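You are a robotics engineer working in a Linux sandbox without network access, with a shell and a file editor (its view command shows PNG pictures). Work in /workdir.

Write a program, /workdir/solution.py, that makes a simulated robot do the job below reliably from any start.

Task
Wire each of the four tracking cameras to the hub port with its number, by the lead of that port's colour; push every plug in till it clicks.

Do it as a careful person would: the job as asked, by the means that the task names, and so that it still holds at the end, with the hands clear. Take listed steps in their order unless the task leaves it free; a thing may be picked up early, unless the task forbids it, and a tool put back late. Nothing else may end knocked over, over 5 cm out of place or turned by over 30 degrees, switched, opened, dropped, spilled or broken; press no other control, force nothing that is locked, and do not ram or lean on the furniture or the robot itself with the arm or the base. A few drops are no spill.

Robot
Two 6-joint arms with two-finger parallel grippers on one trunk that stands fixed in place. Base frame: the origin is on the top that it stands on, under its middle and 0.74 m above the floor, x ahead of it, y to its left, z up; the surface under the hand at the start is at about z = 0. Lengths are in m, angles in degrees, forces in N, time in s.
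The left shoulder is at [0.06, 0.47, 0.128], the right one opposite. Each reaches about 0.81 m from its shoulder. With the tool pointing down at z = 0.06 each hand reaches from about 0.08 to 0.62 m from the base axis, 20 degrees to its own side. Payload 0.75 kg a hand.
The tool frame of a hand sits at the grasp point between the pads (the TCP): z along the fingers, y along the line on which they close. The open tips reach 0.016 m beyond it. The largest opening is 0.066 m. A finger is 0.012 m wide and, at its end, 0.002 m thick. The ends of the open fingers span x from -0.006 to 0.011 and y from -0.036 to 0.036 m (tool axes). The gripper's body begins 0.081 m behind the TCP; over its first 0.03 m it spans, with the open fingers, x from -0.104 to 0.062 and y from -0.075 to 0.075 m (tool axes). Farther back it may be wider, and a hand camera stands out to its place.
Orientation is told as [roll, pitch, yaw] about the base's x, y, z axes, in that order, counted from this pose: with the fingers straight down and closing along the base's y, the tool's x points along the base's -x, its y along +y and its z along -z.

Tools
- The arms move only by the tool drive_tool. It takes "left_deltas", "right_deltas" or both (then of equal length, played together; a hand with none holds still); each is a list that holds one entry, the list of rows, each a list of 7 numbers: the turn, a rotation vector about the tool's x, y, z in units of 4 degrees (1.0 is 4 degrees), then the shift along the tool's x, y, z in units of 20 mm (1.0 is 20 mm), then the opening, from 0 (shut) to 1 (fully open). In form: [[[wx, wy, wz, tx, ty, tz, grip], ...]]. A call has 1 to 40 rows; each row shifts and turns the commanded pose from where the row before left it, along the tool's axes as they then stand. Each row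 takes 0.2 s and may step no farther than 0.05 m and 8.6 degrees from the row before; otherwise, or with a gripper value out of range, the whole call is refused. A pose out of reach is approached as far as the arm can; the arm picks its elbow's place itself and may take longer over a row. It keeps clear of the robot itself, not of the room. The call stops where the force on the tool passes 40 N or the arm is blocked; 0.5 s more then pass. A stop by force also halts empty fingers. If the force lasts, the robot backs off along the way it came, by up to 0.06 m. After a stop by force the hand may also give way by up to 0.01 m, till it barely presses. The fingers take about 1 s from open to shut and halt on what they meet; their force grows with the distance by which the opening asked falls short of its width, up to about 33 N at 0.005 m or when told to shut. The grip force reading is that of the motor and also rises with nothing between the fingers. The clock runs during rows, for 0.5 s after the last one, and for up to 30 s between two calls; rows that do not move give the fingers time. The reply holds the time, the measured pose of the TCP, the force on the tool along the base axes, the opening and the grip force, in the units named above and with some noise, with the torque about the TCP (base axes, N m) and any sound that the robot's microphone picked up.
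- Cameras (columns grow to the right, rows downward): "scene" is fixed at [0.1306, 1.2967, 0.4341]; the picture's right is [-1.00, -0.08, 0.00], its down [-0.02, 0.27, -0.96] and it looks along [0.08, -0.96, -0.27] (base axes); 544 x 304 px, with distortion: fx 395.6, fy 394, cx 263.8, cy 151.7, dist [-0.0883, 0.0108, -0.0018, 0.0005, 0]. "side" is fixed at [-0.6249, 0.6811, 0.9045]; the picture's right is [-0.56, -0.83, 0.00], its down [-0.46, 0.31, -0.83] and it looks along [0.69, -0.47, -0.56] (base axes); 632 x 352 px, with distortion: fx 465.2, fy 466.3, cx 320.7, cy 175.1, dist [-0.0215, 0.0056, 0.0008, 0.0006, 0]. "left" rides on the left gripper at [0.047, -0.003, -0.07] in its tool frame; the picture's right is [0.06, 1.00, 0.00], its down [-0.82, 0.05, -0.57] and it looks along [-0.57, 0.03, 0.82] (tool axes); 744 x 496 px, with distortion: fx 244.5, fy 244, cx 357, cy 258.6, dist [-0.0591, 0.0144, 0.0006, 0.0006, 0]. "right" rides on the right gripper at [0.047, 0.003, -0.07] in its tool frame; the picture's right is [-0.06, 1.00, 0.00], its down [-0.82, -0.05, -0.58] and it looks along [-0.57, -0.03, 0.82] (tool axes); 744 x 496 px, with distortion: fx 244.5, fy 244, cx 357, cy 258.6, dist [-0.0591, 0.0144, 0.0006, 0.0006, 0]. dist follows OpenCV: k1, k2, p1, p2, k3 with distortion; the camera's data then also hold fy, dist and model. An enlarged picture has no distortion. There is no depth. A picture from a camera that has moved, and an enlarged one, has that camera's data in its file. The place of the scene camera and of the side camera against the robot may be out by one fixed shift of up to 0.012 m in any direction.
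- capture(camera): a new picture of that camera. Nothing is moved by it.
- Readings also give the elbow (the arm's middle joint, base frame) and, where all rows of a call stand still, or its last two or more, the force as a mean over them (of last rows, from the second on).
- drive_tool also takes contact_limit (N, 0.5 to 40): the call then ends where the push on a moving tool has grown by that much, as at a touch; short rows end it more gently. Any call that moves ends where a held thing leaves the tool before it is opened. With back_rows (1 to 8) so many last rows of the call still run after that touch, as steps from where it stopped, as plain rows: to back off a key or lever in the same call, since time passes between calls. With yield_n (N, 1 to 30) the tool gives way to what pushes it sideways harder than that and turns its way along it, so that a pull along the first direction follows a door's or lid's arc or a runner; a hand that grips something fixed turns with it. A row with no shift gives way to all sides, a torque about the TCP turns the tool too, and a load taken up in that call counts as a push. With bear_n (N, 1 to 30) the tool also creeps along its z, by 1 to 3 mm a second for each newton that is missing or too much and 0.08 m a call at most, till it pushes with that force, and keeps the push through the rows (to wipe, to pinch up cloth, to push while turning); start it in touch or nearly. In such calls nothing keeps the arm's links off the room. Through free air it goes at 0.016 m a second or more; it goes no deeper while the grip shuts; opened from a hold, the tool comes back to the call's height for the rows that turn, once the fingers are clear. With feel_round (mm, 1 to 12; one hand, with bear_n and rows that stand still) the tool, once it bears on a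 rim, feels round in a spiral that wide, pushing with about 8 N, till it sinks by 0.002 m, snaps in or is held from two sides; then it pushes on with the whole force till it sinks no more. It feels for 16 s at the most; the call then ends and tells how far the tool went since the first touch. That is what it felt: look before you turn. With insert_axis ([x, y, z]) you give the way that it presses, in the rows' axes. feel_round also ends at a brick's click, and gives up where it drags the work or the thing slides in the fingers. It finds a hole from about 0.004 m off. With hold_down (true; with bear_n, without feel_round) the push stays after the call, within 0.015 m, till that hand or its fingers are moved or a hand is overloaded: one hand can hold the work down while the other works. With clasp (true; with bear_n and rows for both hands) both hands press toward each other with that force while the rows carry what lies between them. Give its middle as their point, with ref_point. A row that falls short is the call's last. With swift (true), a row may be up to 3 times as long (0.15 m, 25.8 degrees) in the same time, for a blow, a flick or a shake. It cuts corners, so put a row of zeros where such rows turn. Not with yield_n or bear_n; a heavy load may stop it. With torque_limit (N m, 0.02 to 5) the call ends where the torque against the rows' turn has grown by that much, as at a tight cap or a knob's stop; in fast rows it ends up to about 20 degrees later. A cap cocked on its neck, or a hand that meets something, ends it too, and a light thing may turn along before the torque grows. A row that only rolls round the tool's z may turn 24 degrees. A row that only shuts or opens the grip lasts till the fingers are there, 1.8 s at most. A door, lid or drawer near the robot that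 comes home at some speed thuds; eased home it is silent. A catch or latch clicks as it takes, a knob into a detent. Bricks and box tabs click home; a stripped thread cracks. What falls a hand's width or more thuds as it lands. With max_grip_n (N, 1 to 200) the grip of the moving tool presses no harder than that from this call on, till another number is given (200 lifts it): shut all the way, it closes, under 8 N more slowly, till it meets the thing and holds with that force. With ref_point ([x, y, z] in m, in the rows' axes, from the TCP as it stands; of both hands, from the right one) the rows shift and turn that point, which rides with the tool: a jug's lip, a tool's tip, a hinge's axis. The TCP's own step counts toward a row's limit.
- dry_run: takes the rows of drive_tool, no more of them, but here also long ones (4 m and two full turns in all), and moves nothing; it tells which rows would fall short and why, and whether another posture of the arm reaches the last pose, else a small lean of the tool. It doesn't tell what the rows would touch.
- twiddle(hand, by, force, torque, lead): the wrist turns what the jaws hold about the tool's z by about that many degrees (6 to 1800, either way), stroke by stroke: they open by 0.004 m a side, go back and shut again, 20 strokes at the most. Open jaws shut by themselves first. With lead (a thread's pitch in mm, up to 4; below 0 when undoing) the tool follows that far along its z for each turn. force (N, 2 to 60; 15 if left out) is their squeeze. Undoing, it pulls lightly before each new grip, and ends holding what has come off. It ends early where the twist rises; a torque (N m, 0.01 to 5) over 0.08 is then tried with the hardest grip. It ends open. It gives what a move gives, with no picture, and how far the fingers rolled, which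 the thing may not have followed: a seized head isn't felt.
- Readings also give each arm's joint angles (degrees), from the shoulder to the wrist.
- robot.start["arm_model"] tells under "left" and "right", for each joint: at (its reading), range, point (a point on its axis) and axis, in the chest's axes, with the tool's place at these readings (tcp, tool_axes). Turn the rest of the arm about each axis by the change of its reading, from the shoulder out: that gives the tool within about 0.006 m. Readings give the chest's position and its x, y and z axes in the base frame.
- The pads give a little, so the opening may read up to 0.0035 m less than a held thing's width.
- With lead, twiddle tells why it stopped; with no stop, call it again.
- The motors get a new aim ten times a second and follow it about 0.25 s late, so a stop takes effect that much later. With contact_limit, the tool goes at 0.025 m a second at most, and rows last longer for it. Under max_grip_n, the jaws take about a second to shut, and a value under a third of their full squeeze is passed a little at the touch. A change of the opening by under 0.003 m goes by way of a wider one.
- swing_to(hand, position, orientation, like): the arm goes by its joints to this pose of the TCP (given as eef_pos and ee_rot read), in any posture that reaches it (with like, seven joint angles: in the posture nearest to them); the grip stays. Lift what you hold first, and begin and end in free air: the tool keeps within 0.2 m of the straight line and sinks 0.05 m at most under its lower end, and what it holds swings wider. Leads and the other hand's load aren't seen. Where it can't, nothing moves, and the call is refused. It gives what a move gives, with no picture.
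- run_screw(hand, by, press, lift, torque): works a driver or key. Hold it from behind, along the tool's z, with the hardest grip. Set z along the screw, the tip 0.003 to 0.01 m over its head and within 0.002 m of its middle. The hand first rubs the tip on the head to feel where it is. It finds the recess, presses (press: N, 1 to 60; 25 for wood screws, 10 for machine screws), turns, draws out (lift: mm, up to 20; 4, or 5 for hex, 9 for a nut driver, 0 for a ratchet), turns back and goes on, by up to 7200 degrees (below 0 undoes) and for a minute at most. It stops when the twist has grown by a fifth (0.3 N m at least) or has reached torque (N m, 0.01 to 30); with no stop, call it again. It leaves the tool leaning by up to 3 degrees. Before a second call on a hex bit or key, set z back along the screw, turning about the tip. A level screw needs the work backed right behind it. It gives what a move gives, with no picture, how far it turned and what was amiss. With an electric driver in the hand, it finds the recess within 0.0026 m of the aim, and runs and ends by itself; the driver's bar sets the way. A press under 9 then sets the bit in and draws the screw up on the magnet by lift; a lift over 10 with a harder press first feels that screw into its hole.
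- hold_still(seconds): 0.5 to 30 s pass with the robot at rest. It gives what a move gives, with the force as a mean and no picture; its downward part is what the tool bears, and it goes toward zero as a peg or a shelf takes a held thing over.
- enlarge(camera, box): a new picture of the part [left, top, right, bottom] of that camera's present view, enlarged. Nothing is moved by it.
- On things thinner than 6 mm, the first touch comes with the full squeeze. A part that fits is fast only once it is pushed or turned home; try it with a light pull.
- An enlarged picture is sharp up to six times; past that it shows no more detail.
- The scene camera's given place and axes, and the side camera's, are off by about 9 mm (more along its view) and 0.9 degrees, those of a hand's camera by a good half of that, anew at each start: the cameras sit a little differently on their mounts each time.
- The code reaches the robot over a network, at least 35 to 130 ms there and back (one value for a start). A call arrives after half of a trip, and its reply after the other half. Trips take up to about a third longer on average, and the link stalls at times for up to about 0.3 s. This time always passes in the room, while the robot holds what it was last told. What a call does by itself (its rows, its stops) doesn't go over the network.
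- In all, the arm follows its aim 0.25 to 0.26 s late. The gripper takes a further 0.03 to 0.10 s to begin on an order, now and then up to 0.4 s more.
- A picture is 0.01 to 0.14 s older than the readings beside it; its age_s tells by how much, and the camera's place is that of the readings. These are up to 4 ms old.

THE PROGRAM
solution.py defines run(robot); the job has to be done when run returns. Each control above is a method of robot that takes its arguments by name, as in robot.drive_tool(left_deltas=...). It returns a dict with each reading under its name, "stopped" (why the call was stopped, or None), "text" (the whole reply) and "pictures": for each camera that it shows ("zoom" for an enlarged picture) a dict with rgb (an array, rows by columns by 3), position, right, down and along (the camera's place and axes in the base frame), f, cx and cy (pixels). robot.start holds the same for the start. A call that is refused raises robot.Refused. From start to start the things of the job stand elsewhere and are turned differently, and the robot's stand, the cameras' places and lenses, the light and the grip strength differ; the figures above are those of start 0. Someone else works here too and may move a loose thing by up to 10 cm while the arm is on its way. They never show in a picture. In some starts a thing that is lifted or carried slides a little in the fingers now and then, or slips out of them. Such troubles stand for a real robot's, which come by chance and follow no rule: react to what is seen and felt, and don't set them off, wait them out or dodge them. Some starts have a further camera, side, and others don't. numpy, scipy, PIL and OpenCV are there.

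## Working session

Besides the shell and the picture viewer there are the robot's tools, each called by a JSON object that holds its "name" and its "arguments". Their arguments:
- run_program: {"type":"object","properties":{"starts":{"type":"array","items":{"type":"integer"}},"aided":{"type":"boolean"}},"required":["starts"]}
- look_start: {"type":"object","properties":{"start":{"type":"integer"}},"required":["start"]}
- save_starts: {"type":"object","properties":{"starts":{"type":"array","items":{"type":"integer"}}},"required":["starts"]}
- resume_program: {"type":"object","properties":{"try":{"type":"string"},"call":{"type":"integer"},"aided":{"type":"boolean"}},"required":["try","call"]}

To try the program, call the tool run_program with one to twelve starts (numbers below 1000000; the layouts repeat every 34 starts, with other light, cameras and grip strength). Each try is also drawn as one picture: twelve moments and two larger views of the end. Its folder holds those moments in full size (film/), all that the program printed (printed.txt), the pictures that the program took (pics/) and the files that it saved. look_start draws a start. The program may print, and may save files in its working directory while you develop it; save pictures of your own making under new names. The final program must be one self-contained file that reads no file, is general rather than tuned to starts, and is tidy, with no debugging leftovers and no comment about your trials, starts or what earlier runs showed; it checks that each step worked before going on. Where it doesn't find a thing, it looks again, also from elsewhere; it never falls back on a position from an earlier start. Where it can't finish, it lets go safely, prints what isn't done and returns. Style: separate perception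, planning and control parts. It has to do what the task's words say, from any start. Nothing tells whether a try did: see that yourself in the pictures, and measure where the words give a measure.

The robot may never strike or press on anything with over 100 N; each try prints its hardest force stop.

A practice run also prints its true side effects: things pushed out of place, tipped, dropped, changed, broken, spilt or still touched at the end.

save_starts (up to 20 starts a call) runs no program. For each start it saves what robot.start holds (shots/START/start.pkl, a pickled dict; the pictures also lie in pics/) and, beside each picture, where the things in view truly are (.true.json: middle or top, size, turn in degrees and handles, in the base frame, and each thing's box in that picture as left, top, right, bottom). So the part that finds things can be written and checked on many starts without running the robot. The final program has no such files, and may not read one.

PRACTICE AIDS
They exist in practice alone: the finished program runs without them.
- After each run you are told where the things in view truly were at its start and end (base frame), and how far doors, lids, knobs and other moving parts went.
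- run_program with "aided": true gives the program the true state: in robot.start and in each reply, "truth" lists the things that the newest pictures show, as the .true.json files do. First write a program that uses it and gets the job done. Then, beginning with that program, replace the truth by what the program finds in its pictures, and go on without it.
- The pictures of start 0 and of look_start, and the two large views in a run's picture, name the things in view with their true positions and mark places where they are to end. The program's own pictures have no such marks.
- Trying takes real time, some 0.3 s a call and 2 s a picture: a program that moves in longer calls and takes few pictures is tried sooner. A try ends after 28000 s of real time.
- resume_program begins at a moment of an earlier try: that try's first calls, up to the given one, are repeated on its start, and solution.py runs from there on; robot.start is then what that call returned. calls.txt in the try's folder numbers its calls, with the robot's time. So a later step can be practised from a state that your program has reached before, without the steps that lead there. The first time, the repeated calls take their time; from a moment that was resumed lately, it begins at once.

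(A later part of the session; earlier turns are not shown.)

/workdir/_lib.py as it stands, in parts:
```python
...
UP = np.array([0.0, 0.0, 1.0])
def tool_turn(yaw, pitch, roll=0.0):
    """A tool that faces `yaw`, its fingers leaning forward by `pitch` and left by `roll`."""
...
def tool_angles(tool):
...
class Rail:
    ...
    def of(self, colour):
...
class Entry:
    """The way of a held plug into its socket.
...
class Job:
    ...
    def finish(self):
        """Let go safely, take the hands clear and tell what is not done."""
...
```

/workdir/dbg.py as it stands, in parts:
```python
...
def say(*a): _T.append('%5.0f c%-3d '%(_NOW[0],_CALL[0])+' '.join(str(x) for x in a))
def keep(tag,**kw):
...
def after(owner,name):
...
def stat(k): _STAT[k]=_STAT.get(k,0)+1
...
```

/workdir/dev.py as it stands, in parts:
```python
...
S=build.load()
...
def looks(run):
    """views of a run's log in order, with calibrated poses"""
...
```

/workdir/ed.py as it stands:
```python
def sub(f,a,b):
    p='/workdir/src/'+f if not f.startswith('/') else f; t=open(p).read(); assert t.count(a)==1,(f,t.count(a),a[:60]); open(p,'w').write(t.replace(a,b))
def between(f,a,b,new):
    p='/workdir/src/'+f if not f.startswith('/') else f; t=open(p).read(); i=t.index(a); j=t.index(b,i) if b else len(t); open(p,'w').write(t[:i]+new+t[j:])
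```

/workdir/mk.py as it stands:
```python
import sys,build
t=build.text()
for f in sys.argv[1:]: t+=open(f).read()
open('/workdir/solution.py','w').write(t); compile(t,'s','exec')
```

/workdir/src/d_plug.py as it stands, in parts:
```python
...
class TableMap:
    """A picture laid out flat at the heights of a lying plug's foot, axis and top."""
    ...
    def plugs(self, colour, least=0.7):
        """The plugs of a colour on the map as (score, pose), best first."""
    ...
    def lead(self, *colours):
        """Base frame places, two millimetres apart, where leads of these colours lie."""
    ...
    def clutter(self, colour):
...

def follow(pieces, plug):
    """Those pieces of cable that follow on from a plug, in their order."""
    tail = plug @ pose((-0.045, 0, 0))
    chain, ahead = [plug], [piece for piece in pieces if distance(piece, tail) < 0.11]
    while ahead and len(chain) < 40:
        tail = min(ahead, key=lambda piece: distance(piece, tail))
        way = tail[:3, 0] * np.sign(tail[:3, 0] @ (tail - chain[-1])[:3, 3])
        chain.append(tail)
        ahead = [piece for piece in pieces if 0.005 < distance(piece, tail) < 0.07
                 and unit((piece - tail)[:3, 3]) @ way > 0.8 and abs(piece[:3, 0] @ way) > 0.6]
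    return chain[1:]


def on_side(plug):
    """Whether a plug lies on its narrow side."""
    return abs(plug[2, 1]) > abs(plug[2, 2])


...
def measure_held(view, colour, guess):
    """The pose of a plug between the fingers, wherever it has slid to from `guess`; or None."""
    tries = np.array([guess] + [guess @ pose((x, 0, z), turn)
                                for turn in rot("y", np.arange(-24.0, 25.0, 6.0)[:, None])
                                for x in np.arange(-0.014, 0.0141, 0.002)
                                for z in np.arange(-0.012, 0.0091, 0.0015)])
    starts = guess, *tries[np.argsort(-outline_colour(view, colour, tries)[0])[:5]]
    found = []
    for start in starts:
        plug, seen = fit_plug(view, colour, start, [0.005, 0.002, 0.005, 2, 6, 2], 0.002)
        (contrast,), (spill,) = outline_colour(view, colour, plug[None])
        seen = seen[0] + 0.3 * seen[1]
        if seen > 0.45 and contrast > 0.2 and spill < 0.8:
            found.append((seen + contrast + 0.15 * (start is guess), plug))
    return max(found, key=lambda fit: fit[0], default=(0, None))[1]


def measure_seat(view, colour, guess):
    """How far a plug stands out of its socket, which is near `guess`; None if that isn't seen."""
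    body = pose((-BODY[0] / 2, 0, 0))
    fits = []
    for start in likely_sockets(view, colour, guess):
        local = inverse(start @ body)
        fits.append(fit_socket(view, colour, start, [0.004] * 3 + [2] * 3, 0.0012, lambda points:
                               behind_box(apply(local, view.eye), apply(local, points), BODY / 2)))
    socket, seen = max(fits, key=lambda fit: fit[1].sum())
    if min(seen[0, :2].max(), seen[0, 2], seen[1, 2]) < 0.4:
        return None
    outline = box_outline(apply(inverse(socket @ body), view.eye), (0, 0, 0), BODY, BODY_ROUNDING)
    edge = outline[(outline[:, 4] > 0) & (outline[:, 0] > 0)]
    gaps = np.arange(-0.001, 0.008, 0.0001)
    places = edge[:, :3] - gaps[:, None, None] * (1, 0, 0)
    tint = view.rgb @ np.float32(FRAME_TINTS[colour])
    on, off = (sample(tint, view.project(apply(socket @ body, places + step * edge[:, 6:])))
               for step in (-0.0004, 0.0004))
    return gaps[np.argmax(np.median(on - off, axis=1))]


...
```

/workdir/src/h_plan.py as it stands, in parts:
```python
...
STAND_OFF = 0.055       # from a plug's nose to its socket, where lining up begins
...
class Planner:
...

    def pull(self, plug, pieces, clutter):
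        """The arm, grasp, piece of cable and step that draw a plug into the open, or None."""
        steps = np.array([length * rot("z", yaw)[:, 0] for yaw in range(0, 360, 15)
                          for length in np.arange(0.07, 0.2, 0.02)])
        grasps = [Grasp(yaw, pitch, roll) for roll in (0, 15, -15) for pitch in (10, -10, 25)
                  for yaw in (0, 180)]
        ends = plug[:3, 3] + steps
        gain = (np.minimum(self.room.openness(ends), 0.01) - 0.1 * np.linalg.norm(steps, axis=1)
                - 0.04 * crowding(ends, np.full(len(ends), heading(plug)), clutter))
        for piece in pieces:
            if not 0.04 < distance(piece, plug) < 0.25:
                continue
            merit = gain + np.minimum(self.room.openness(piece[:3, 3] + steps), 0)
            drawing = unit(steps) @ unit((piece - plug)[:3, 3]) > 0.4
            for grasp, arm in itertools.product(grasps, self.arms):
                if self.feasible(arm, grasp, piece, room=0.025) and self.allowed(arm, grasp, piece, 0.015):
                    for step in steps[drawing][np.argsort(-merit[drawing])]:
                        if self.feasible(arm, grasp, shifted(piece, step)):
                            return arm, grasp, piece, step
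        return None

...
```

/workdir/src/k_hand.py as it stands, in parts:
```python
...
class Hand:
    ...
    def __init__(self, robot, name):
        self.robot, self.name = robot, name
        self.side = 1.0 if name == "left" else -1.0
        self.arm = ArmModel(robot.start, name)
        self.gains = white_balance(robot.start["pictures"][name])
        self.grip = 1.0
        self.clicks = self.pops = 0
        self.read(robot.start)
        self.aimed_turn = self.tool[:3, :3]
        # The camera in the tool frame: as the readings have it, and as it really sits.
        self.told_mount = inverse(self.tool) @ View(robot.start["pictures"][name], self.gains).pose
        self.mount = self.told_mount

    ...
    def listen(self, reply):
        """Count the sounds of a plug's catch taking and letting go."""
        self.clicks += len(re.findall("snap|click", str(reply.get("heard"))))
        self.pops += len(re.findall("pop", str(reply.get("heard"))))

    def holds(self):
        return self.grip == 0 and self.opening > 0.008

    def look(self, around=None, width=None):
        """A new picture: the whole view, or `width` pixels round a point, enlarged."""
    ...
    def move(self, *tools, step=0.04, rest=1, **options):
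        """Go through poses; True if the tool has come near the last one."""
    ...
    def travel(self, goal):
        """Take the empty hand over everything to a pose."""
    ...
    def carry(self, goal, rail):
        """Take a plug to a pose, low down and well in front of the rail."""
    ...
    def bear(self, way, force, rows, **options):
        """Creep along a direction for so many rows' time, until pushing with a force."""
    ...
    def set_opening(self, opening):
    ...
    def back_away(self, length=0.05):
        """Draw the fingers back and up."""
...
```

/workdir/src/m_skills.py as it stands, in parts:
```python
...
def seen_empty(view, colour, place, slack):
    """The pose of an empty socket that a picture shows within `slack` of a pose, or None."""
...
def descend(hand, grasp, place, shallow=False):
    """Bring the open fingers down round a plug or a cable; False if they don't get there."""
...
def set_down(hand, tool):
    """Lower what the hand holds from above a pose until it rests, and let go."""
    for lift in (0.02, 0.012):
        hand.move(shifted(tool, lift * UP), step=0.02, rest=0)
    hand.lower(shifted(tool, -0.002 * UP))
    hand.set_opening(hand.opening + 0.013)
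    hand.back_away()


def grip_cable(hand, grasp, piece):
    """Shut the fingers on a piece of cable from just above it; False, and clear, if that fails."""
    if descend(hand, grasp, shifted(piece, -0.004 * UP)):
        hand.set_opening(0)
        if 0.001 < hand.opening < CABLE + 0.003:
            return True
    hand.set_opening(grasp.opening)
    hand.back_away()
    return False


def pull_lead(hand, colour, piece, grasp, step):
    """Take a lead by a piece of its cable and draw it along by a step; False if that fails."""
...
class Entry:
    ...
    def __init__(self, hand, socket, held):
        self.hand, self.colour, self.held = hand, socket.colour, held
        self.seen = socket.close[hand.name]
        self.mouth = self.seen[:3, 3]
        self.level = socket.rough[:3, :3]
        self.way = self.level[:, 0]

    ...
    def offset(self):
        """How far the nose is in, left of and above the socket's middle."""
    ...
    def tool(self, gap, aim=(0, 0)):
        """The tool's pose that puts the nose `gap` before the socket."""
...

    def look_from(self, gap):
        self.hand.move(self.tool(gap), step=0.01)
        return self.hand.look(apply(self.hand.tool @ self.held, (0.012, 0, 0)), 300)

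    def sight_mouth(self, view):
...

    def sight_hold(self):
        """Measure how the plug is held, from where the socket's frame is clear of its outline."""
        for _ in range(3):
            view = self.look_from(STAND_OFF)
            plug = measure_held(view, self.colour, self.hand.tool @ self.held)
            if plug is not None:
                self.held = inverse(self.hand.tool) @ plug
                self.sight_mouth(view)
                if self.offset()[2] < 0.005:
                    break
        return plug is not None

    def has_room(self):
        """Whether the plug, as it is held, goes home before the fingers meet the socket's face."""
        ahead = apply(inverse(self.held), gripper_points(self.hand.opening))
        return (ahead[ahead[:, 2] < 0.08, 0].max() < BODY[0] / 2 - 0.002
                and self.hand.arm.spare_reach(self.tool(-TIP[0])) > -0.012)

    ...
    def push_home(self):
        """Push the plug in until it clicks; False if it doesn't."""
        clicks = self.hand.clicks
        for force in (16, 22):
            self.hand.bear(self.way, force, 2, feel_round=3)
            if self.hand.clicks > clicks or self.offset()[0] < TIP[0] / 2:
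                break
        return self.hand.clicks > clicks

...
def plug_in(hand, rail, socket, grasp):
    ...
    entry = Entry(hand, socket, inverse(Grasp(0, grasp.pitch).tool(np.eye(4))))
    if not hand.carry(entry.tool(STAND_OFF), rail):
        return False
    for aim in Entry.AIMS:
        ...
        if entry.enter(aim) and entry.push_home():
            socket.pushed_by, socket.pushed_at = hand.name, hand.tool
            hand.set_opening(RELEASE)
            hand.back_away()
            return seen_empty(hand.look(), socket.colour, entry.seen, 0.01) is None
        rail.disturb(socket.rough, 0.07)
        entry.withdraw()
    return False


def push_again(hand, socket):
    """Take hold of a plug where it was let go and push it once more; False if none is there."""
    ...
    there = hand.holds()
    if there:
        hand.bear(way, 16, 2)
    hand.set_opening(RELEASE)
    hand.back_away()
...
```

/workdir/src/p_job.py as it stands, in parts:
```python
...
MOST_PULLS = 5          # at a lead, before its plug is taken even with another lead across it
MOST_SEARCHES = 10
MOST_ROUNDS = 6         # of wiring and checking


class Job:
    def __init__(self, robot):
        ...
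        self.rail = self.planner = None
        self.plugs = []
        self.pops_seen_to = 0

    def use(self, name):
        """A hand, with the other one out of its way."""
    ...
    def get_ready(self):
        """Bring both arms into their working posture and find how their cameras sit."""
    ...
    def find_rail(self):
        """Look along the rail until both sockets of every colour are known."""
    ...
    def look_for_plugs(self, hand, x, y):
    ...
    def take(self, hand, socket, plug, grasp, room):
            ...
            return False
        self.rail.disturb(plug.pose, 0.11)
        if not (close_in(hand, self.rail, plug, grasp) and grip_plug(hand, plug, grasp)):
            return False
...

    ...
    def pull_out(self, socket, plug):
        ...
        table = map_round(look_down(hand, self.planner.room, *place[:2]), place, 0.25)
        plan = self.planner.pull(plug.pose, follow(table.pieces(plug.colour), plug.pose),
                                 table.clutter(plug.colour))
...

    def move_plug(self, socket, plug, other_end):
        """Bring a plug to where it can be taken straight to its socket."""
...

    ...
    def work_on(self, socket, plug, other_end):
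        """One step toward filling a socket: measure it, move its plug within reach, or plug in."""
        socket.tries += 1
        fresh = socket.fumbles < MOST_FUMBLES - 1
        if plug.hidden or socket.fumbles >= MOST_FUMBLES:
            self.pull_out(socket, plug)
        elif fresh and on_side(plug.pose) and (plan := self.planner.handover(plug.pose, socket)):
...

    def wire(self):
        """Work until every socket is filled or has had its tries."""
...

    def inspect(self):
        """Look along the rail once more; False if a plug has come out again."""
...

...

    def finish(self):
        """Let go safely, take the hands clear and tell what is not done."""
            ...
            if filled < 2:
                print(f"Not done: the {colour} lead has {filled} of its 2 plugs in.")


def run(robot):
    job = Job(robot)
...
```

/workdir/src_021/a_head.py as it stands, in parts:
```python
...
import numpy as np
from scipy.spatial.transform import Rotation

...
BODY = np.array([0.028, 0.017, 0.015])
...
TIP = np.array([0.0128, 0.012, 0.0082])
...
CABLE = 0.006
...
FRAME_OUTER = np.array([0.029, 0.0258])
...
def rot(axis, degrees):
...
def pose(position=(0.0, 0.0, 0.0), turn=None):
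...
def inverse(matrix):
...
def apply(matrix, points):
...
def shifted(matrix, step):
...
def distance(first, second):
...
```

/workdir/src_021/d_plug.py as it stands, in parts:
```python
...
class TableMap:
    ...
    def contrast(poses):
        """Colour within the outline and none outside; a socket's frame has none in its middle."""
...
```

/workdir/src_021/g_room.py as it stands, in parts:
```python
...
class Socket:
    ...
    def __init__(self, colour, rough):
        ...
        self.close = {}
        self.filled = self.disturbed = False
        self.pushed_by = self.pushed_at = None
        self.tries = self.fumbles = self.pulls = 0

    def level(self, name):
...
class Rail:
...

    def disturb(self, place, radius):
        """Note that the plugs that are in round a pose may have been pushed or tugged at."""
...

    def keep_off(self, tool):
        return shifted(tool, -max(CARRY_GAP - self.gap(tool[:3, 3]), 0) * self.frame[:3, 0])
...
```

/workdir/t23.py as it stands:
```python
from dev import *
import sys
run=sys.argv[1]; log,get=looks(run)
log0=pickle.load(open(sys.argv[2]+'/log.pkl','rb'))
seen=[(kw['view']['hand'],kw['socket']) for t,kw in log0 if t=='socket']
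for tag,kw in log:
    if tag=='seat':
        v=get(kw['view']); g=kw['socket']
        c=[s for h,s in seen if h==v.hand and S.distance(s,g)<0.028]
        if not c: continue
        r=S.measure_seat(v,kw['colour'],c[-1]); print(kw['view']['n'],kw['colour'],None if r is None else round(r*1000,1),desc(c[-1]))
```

View /workdir/v/a.png

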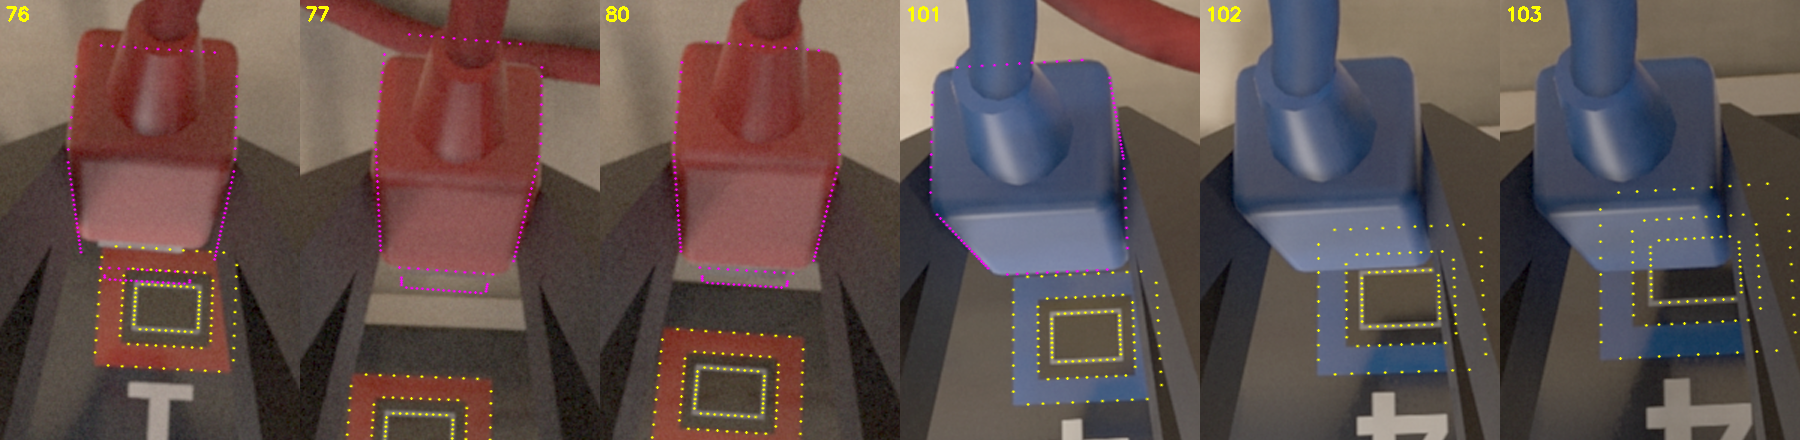

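```bash
cd /workdir; python3 - <<'E'
from ed import *
# ---- Entry
sub('m_skills.py','''        self.hand, self.colour, self.held = hand, socket.colour, held
''','''        self.hand, self.colour = hand, socket.colour
        self.held = self.meant_hold = held
''')
sub('m_skills.py','''    def look_from(self, gap):
        self.hand.move(self.tool(gap), step=0.01)
''','''    def look_from(self, gap, drop=0.0):
        self.hand.move(self.tool(gap, (0, -drop)), step=0.01)
''')
between('m_skills.py','    def sight_hold(self):','    def has_room','''    def stand_off_drop(self):
        """How far below the socket the plug has to be for their outlines not to touch."""
        sight = BODY / 2 - apply(inverse(self.meant_hold), self.hand.mount[:3, 3])
        passing = BODY[2] / 2 + sight[2] / sight[0] * (TIP[0] + STAND_OFF)
        return np.clip(passing + FRAME_OUTER[1] / 2 + 0.009, 0, 0.016)

    def sight_hold(self):
        """Measure how the plug is held; False if the pictures don't show that."""
        drop, known = self.stand_off_drop(), False
        for _ in range(3):
            view = self.look_from(STAND_OFF, drop)
            plug = measure_held(view, self.colour, self.hand.tool @ self.meant_hold)
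            known = plug is not None
            if known:
                self.held = inverse(self.hand.tool) @ plug
            self.sight_mouth(view)
            if known and self.offset()[2] < 0.005 - drop:
                break
        return known

''')
sub('m_skills.py','''            if self.hand.clicks > clicks or self.offset()[0] < TIP[0] / 2:
                break
''','''            depth, left, _ = self.offset()
            if self.hand.clicks > clicks or not 0.5 < depth / TIP[0] < 1.3 or abs(left) > 0.006:
                break
''')
sub('m_skills.py','''    if not hand.carry(entry.tool(STAND_OFF), rail):''','''    if not hand.carry(entry.tool(STAND_OFF, (0, -entry.stand_off_drop())), rail):''')
sub('m_skills.py','''            socket.pushed_by, socket.pushed_at = hand.name, hand.tool
''','''            socket.pushed_by, socket.pushed_at = hand.name, hand.tool
            socket.close[hand.name] = entry.seen
''')
sub('m_skills.py','''        rail.disturb(socket.rough, 0.07)
''','')
sub('m_skills.py','''def push_again(hand, socket):''','''def sight_seat(hand, socket):
    """How far a plug stands out of its socket, seen from above; None if that isn't seen."""
    yaw, pitch, _ = tool_angles(socket.pushed_at)
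    seen = socket.close[hand.name]
    hand.grip = 1.0
    hand.travel(pose(socket.pushed_at[:3, 3] + (-0.008, 0, 0.06), tool_turn(yaw, pitch - 13)))
    return measure_seat(hand.look(seen[:3, 3], 200), socket.colour, seen)


def push_again(hand, socket):''')
sub('m_skills.py','''    if there:
        hand.bear(way, 16, 2)
''','''    if there:
        hand.bear(way, min(16 + 3 * socket.pushes, 22), 2, feel_round=2)
''')
# ---- cable grip: a second, deeper try
between('m_skills.py','    if descend(hand, grasp, shifted(piece, -0.004 * UP)):','    hand.back_away()\n    return False\n\n\ndef pull_lead','''    for depth in (0.004, 0.008):
        if descend(hand, grasp, shifted(piece, -depth * UP)):
            hand.set_opening(0)
            if 0.001 < hand.opening < CABLE + 0.003:
                return True
        hand.set_opening(grasp.opening)
''')
# ---- room
sub('g_room.py','''        self.filled = self.disturbed = False
        self.pushed_by = self.pushed_at = None
        self.tries = self.fumbles = self.pulls = 0
''','''        self.filled = self.secured = False
        self.pushed_by = self.pushed_at = None
        self.tries = self.fumbles = self.pulls = self.pushes = 0
''')
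between('g_room.py','    def disturb(','    def keep_off','')
# ---- hand
sub('k_hand.py','self.clicks = self.pops = 0','self.clicks = 0')
between('k_hand.py','''        """Count the sounds''','    def holds','''        """Count the sounds of a plug's catch taking."""
        self.clicks += len(re.findall("snap|click", str(reply.get("heard"))))

''')
# ---- job
sub('p_job.py','        self.pops_seen_to = 0\n','')
sub('p_job.py','        self.rail.disturb(plug.pose, 0.11)\n        if not (close_in','        if not (close_in')
sub('p_job.py','        self.rail.disturb(plug.pose, 0.11)\n        giver','        giver')
between('p_job.py','        plan = self.planner.pull(','    def move_plug','''        plan = self.planner.pull(plug.pose, table.pieces_behind(plug.colour, plug.pose),
                                 table.clutter(plug.colour), socket.pulls)
        if plan is not None:
            arm, grasp, piece, step = plan
            hand = self.use(arm.name)
            if pull_lead(hand, plug.colour, piece, grasp, step):
                self.plugs.remove(plug)
                self.look_for_plugs(hand, *(place + step)[:2])
        if plug.hidden and plug in self.plugs:
            self.plugs.remove(plug)

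''')
sub('p_job.py','''        socket.tries += 1
        fresh''','''        socket.tries += 1
        for other in self.rail.sockets:
            other.secured = False
        fresh''')
between('p_job.py','    def inspect(self):','    def finish','''    def doubtful(self):
        """The sockets whose plugs are not seen to be home, nor have just been pushed again."""
        sockets = []
        for socket in sorted(self.rail.sockets, key=lambda s: (s.pushed_by or "", s.rough[1, 3])):
            if socket.filled:
                gap = sight_seat(self.use(socket.pushed_by), socket)
                if not (socket.secured if gap is None else gap < SEATED_GAP):
                    sockets.append(socket)
        return sockets

    def secure(self, socket):
        """Push a plug once more, or note that it has come out."""
        hand = self.use(socket.pushed_by)
        if seen_empty(hand.look(), socket.colour, socket.close[hand.name], 0.01) is None:
            socket.filled = socket.secured = push_again(hand, socket)
        else:
            socket.filled = False
        socket.pushes += 1

    def do(self):
        self.get_ready()
        self.find_rail()
        for _ in range(MOST_ROUNDS if self.rail else 0):
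            self.wire()
            self.loose = self.doubtful()
            if not self.loose:
                break
            for socket in self.loose:
                self.secure(socket)

''')
sub('p_job.py','''        if seen_empty(hand.look(), socket.colour, socket.close[hand.name], 0.01) is None:
            socket.filled = socket.secured = push_again(hand, socket)
        else:
            socket.filled = False
        socket.pushes += 1
''','''        socket.filled = socket.secured = push_again(hand, socket)
        socket.pushes += 1
''')
sub('p_job.py','''        hand = self.use(socket.pushed_by)
        socket.filled = socket.secured = push_again(hand, socket)
''','''        socket.filled = socket.secured = push_again(self.use(socket.pushed_by), socket)
''')
sub('p_job.py','        self.plugs = []\n\n    def use','        self.plugs, self.loose = [], []\n\n    def use')
sub('p_job.py','''                print(f"Not done: the {colour} lead has {filled} of its 2 plugs in.")
''','''                print(f"Not done: the {colour} lead has {filled} of its 2 plugs in.")
        for socket in self.loose:
            print(f"Not sure: a {socket.colour} plug was not seen to be all the way in.")
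''')
sub('p_job.py','MOST_SEARCHES = 10\n','MOST_SEARCHES = 10\n')
sub('p_job.py','# of wiring and checking\n','# of wiring and checking\nSEATED_GAP = 0.0016     # the most that a plug which is home is seen to stand out\n')
# ---- cable pieces by the way along the lead
between('d_plug.py','\n\ndef follow(','\n\ndef on_side','''
    def pieces_behind(self, colour, plug):
        """The pieces of a plug's own end of its lead, nearest first, each facing away from it."""
        pieces = self.pieces(colour)
        own = np.unique(np.round(self.lead(colour)[:, :2] / 0.005), axis=0) * 0.005
        places = np.vstack([apply(plug, (-0.03, 0, 0))[:2], *(p[:2, 3] for p in pieces), own])
        hops = np.linalg.norm(places[:, None] - places, axis=2) + 1e-6
        ways = dijkstra(hops * (1 + hops / 0.025) * (hops < 0.07), indices=0)
        behind = []
        for i in np.argsort(ways[1:len(pieces) + 1]):
            piece, near = pieces[i], hops[i + 1] < 0.015
            if ways[i + 1] < 0.36:
                onward = (ways[near] - ways[near].mean()) @ places[near]
                behind.append(piece @ pose(turn=rot("z", 180 * (onward @ piece[:2, 0] < 0))))
        return behind
''')
sub('a_head.py','from scipy.spatial','from scipy.sparse.csgraph import dijkstra\nfrom scipy.spatial')
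sub('h_plan.py','''    def pull(self, plug, pieces, clutter):
        """The arm, grasp, piece of cable and step that draw a plug into the open, or None."""''','''    def pull(self, plug, pieces, clutter, attempt):
        """The arm, grasp, piece of cable and step that draw a plug into the open, or None.

        Each further attempt begins with a piece that lies farther along the lead.
        """''')
sub('h_plan.py','''        for piece in pieces:
            if not 0.04 < distance(piece, plug) < 0.25:
                continue
''','''        pieces = [piece for piece in pieces if distance(piece, plug) > 0.04]
        for piece in pieces[attempt - 1:] + pieces[:attempt - 1]:
''')
E
grep -n "follow\|disturb\|pops\|inspect\|secure" src/*.py dbg.py | cut -c1-150
```

```text
src/g_room.py:9:        self.filled = self.secured = False
src/p_job.py:184:            other.secured = False
src/p_job.py:218:                if not (socket.secured if gap is None else gap < SEATED_GAP):
src/p_job.py:222:    def secure(self, socket):
src/p_job.py:224:        socket.filled = socket.secured = push_again(self.use(socket.pushed_by), socket)
src/p_job.py:236:                self.secure(socket)
dbg.py:101:@after(Job,'inspect')
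dbg.py:123:def _(r,h,s): say('PUSHED AGAIN',s.colour,r,h.clicks,h.pops); stat('again')
```

```bash
cd /workdir; python3 - <<'E'
from ed import *
between('d_plug.py','    def pieces_behind(','\n\ndef on_side','''    def pieces_behind(self, colour, plug):
        """The pieces of a plug's own end of its lead, by their distance from it along the lead."""
        pieces = self.pieces(colour)
        own = np.unique(np.round(self.lead(colour)[:, :2] / 0.005), axis=0) * 0.005
        places = np.vstack([apply(plug, (-0.03, 0, 0))[:2], *(p[:2, 3] for p in pieces), own])
        hops = np.linalg.norm(places[:, None] - places, axis=2) + 1e-6
        ways = dijkstra(hops * (1 + hops / 0.025) * (hops < 0.07), indices=0)[1:len(pieces) + 1]
        return [pieces[i] for i in np.argsort(ways) if ways[i] < 0.33]
''')
sub('d_plug.py','''    return gaps[np.argmax(np.median(on - off, axis=1))]
''','''    contrast = np.median(on - off, axis=1)
    return gaps[np.argmax(contrast)] if contrast.max() > 0.015 else np.inf
''')
sub('d_plug.py','spill < 0.8:','spill < 0.81:')
sub('d_plug.py','spill < 0.81:','spill < 0.8:')
sub('/workdir/dbg.py','''@after(Job,'inspect')
def _(r,j): say('INSPECTED',r); r or stat('cameout')
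''','''@after(None,'measure_seat')
def _(r,v,c,g):
    keep('seat',view=v,socket=g,colour=c); say('SEAT #%d'%v.n,c,int(g[1,3]*1000),None if r is None else round(r*1000,1))
    if r is None: stat('seatunseen')
    elif r>=SEATED_GAP: stat('seatgap')
''')
sub('/workdir/dbg.py','h.clicks,h.pops)','h.clicks)')
E
python3 t23.py runs/026_start15 runs/025_start15 | cut -c1-20 | tr '\n' ';'
cat > t24.py <<'E'
from dev import *
log,get=looks('runs/025_start6')
V={kw['view']['n']:kw['view'] for t,kw in log if t=='look'}
ims=[]
for n,p in ((105,(0.2389,0.2748,61)),(119,(0.2387,0.2747,61)),(171,(0.2396,0.2815,-114))):
    v=get(V[n]); plug=S.pose((p[0],p[1],0.0067),S.rot('z',p[2])); t=time.time()
    table=S.TableMap(v,S.pose((p[0],p[1],-0.0008)),(0.25,0.25)); ps=table.pieces_behind('blue',plug)
    print(n,len(table.pieces('blue')),len(ps),[int(1000*S.distance(q,plug)) for q in ps],time.time()-t)
E
python3 t24.py; sed -n 120,150p dbg.py
```

```text
2 green 0.8 [428.2 3;3 green 0.4 [428.2 3;4 red 1.0 [432.2 244;5 red 0.9 [432.2 244;6 red 0.9 [437.3 105;7 red 0.8 [437.3 105;8 yellow None [433.3;9 yellow None [433.3;10 green 0.6 [436.8 ;11 green 0.7 [436.8 ;12 blue 0.0 [436.3 -;13 blue 0.2 [436.3 -;14 blue 0.3 [ 434.  ;15 blue 0.3 [ 434.  ;16 yellow 0.5 [ 430.;17 yellow 0.4 [ 430.;105 36 36 [17, 84, 91, 94, 101, 110, 118, 119, 120, 127, 135, 136, 146, 149, 157, 160, 166, 172, 176, 184, 188, 194, 202, 210, 210, 218, 218, 225, 225, 233, 241, 248, 254, 254, 256, 258] 0.21850895881652832
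119 38 38 [84, 92, 93, 102, 110, 117, 118, 119, 127, 135, 136, 137, 146, 149, 156, 160, 166, 172, 176, 185, 190, 194, 202, 210, 210, 218, 218, 225, 225, 232, 232, 240, 248, 248, 254, 254, 256, 258] 0.2236344814300537
171 29 18 [128, 128, 130, 138, 146, 146, 147, 156, 157, 158, 166, 169, 176, 184, 186, 194, 200, 203] 0.21190762519836426
@after(Planner,'next_task')
def _(r,pl,*a):
    if r: say('TASK',r[0].colour,'socket y',int(r[0].rough[1,3]*1000),'plug',D(r[1].pose),'gap',int(1000*pl.rail.gap(r[1].pose[:3,3])),'tries',r[0].tries,'hidden'*r[1].hidden)
@after(Job,'search')
def _(r,j,o): say('SEARCHED',j.missing()); stat('search')
@after(None,'push_again')
def _(r,h,s): say('PUSHED AGAIN',s.colour,r,h.clicks); stat('again')
@after(Hand,'listen')
def _(r,h,reply):
    if reply.get('heard') and 'snap' not in str(reply['heard']): stat(str(reply['heard']))
@after(Planner,'handover')
def _(r,pl,plug,s): say(' handover',None if r is None else (r.giver.name,G(r.lift),'spread',int(r.spread(plug)),D(r.meeting)))
@after(None,'measure_hanging')
def _(r,v,c,g):
    keep('plug',view=v,plug=g if r is None else r,colour=c,guess=g,kind='hanging'); say('  hanging #%d'%v.n,None if r is None else D(inverse(g)@r))
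@after(None,'hand_over')
def _(r,*a): say('  HANDED',r); stat('handed' if r else 'handfail')
_take=Job.take
def _take2(j,h,s,p,g,room):
    say(' take',h.name,G(g),'clear',round(1000*j.planner.clearance(h.arm,g,p.pose))); stat('take'); return _take(j,h,s,p,g,room)
Job.take=_take2
_run=run
def run(robot):
    try: _run(robot)
    except Exception: say(_tb.format_exc()); print(_tb.format_exc()[-600:])
    finally: print(_STAT); dump()
```

```bash
cd /workdir; cat > body1.txt <<'E'
    s=job.rail.of('yellow')[1]
    for o in job.rail.sockets: o.filled=o is s
    s.close['left']=pose((0.4333,0.0553,0.0349),rot('xyz',(2.4,0.7,2.1))); s.pushed_by='left'
    e=Entry(job.hands['left'],s,pose((0.0012,0.0001,0.0122),rot('xyz',(-179,-22,179)))); s.pushed_at=e.tool(-0.0103,(-0.0015,-0.002))
    job.loose=job.doubtful()
    for _ in range(3):
        for o in job.loose: job.secure(o)
        job.loose=job.doubtful()
    job.finish()
E
python3 mkres2.py 025_start15 r0,r1,y0,y1,g0,g1,b0,b1 r 6 body1.txt >/dev/null
```

```text
(no output)
```

{"name": "resume_program", "arguments": {"try": "025_start15", "call": 433}}

```text
start 15: the program ran to its end; ended at 668 s after 24 calls; force stops 0; side effects: none; picture: runs/027_start15/film.png
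truly, at the start (base frame, m): blue lead middle [0.26, -0.052, 0.003]; blue plug middle [0.289, 0.261, 0.008], turned -17.0 degrees; blue plug middle [0.242, -0.368, 0.008], turned 173.0 degrees; red lead middle [0.327, 0.147, 0.003]; red plug middle [0.35, 0.466, 0.008], turned -4.0 degrees; red plug middle [0.301, -0.168, 0.008], turned -177.0 degrees; green lead middle [0.358, 0.043, 0.004]; green plug middle [0.266, 0.336, 0.008], turned 5.0 degrees; green plug middle [0.382, -0.266, 0.008], turned 170.0 degrees; yellow lead middle [0.294, 0.024, 0.005]; yellow plug middle [0.317, 0.34, 0.008], turned 5.0 degrees; yellow plug middle [0.333, -0.281, 0.008], turned -149.0 degrees
truly, at the end (base frame, m): blue lead middle [0.315, -0.091, 0.014]; blue plug middle [0.411, -0.055, 0.035], turned -90.0 degrees; blue plug middle [0.411, -0.195, 0.034], turned -90.0 degrees; red lead middle [0.349, 0.097, 0.025]; red plug middle [0.411, 0.235, 0.034], turned -91.0 degrees; red plug middle [0.411, 0.095, 0.035], turned -91.0 degrees; green lead middle [0.356, 0.127, 0.024]; green plug middle [0.411, 0.364, 0.034], turned 94.0 degrees; green plug middle [0.411, -0.005, 0.034], turned -89.0 degrees; yellow lead middle [0.272, -0.13, 0.01]; yellow plug middle [0.411, 0.045, 0.034], turned -91.0 degrees; yellow plug middle [0.411, -0.325, 0.034], turned -90.0 degrees
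Not done: the red lead has 0 of its 2 plugs in.
Not done: the yellow lead has 1 of its 2 plugs in.
Not done: the green lead has 0 of its 2 plugs in.
Not done: the blue lead has 0 of its 2 plugs in.
{'seatunseen': 1, 'again': 1}
```

```bash
cd /workdir; grep -E 'SEAT|PUSHED|snap' runs/027_start15/trace.txt | cut -c1-140; python3 mk.py dbg.py; rm -rf src_028; cp -r src src_028
```

```text
  634 c9   SEAT #2 yellow 55 None
  660 c18  PUSHED AGAIN yellow True 0
  661 c20  SEAT #3 yellow 55 0.5
  662 c22  SEAT #4 yellow 55 0.5
  664 c24  SEAT #5 yellow 55 0.5
```

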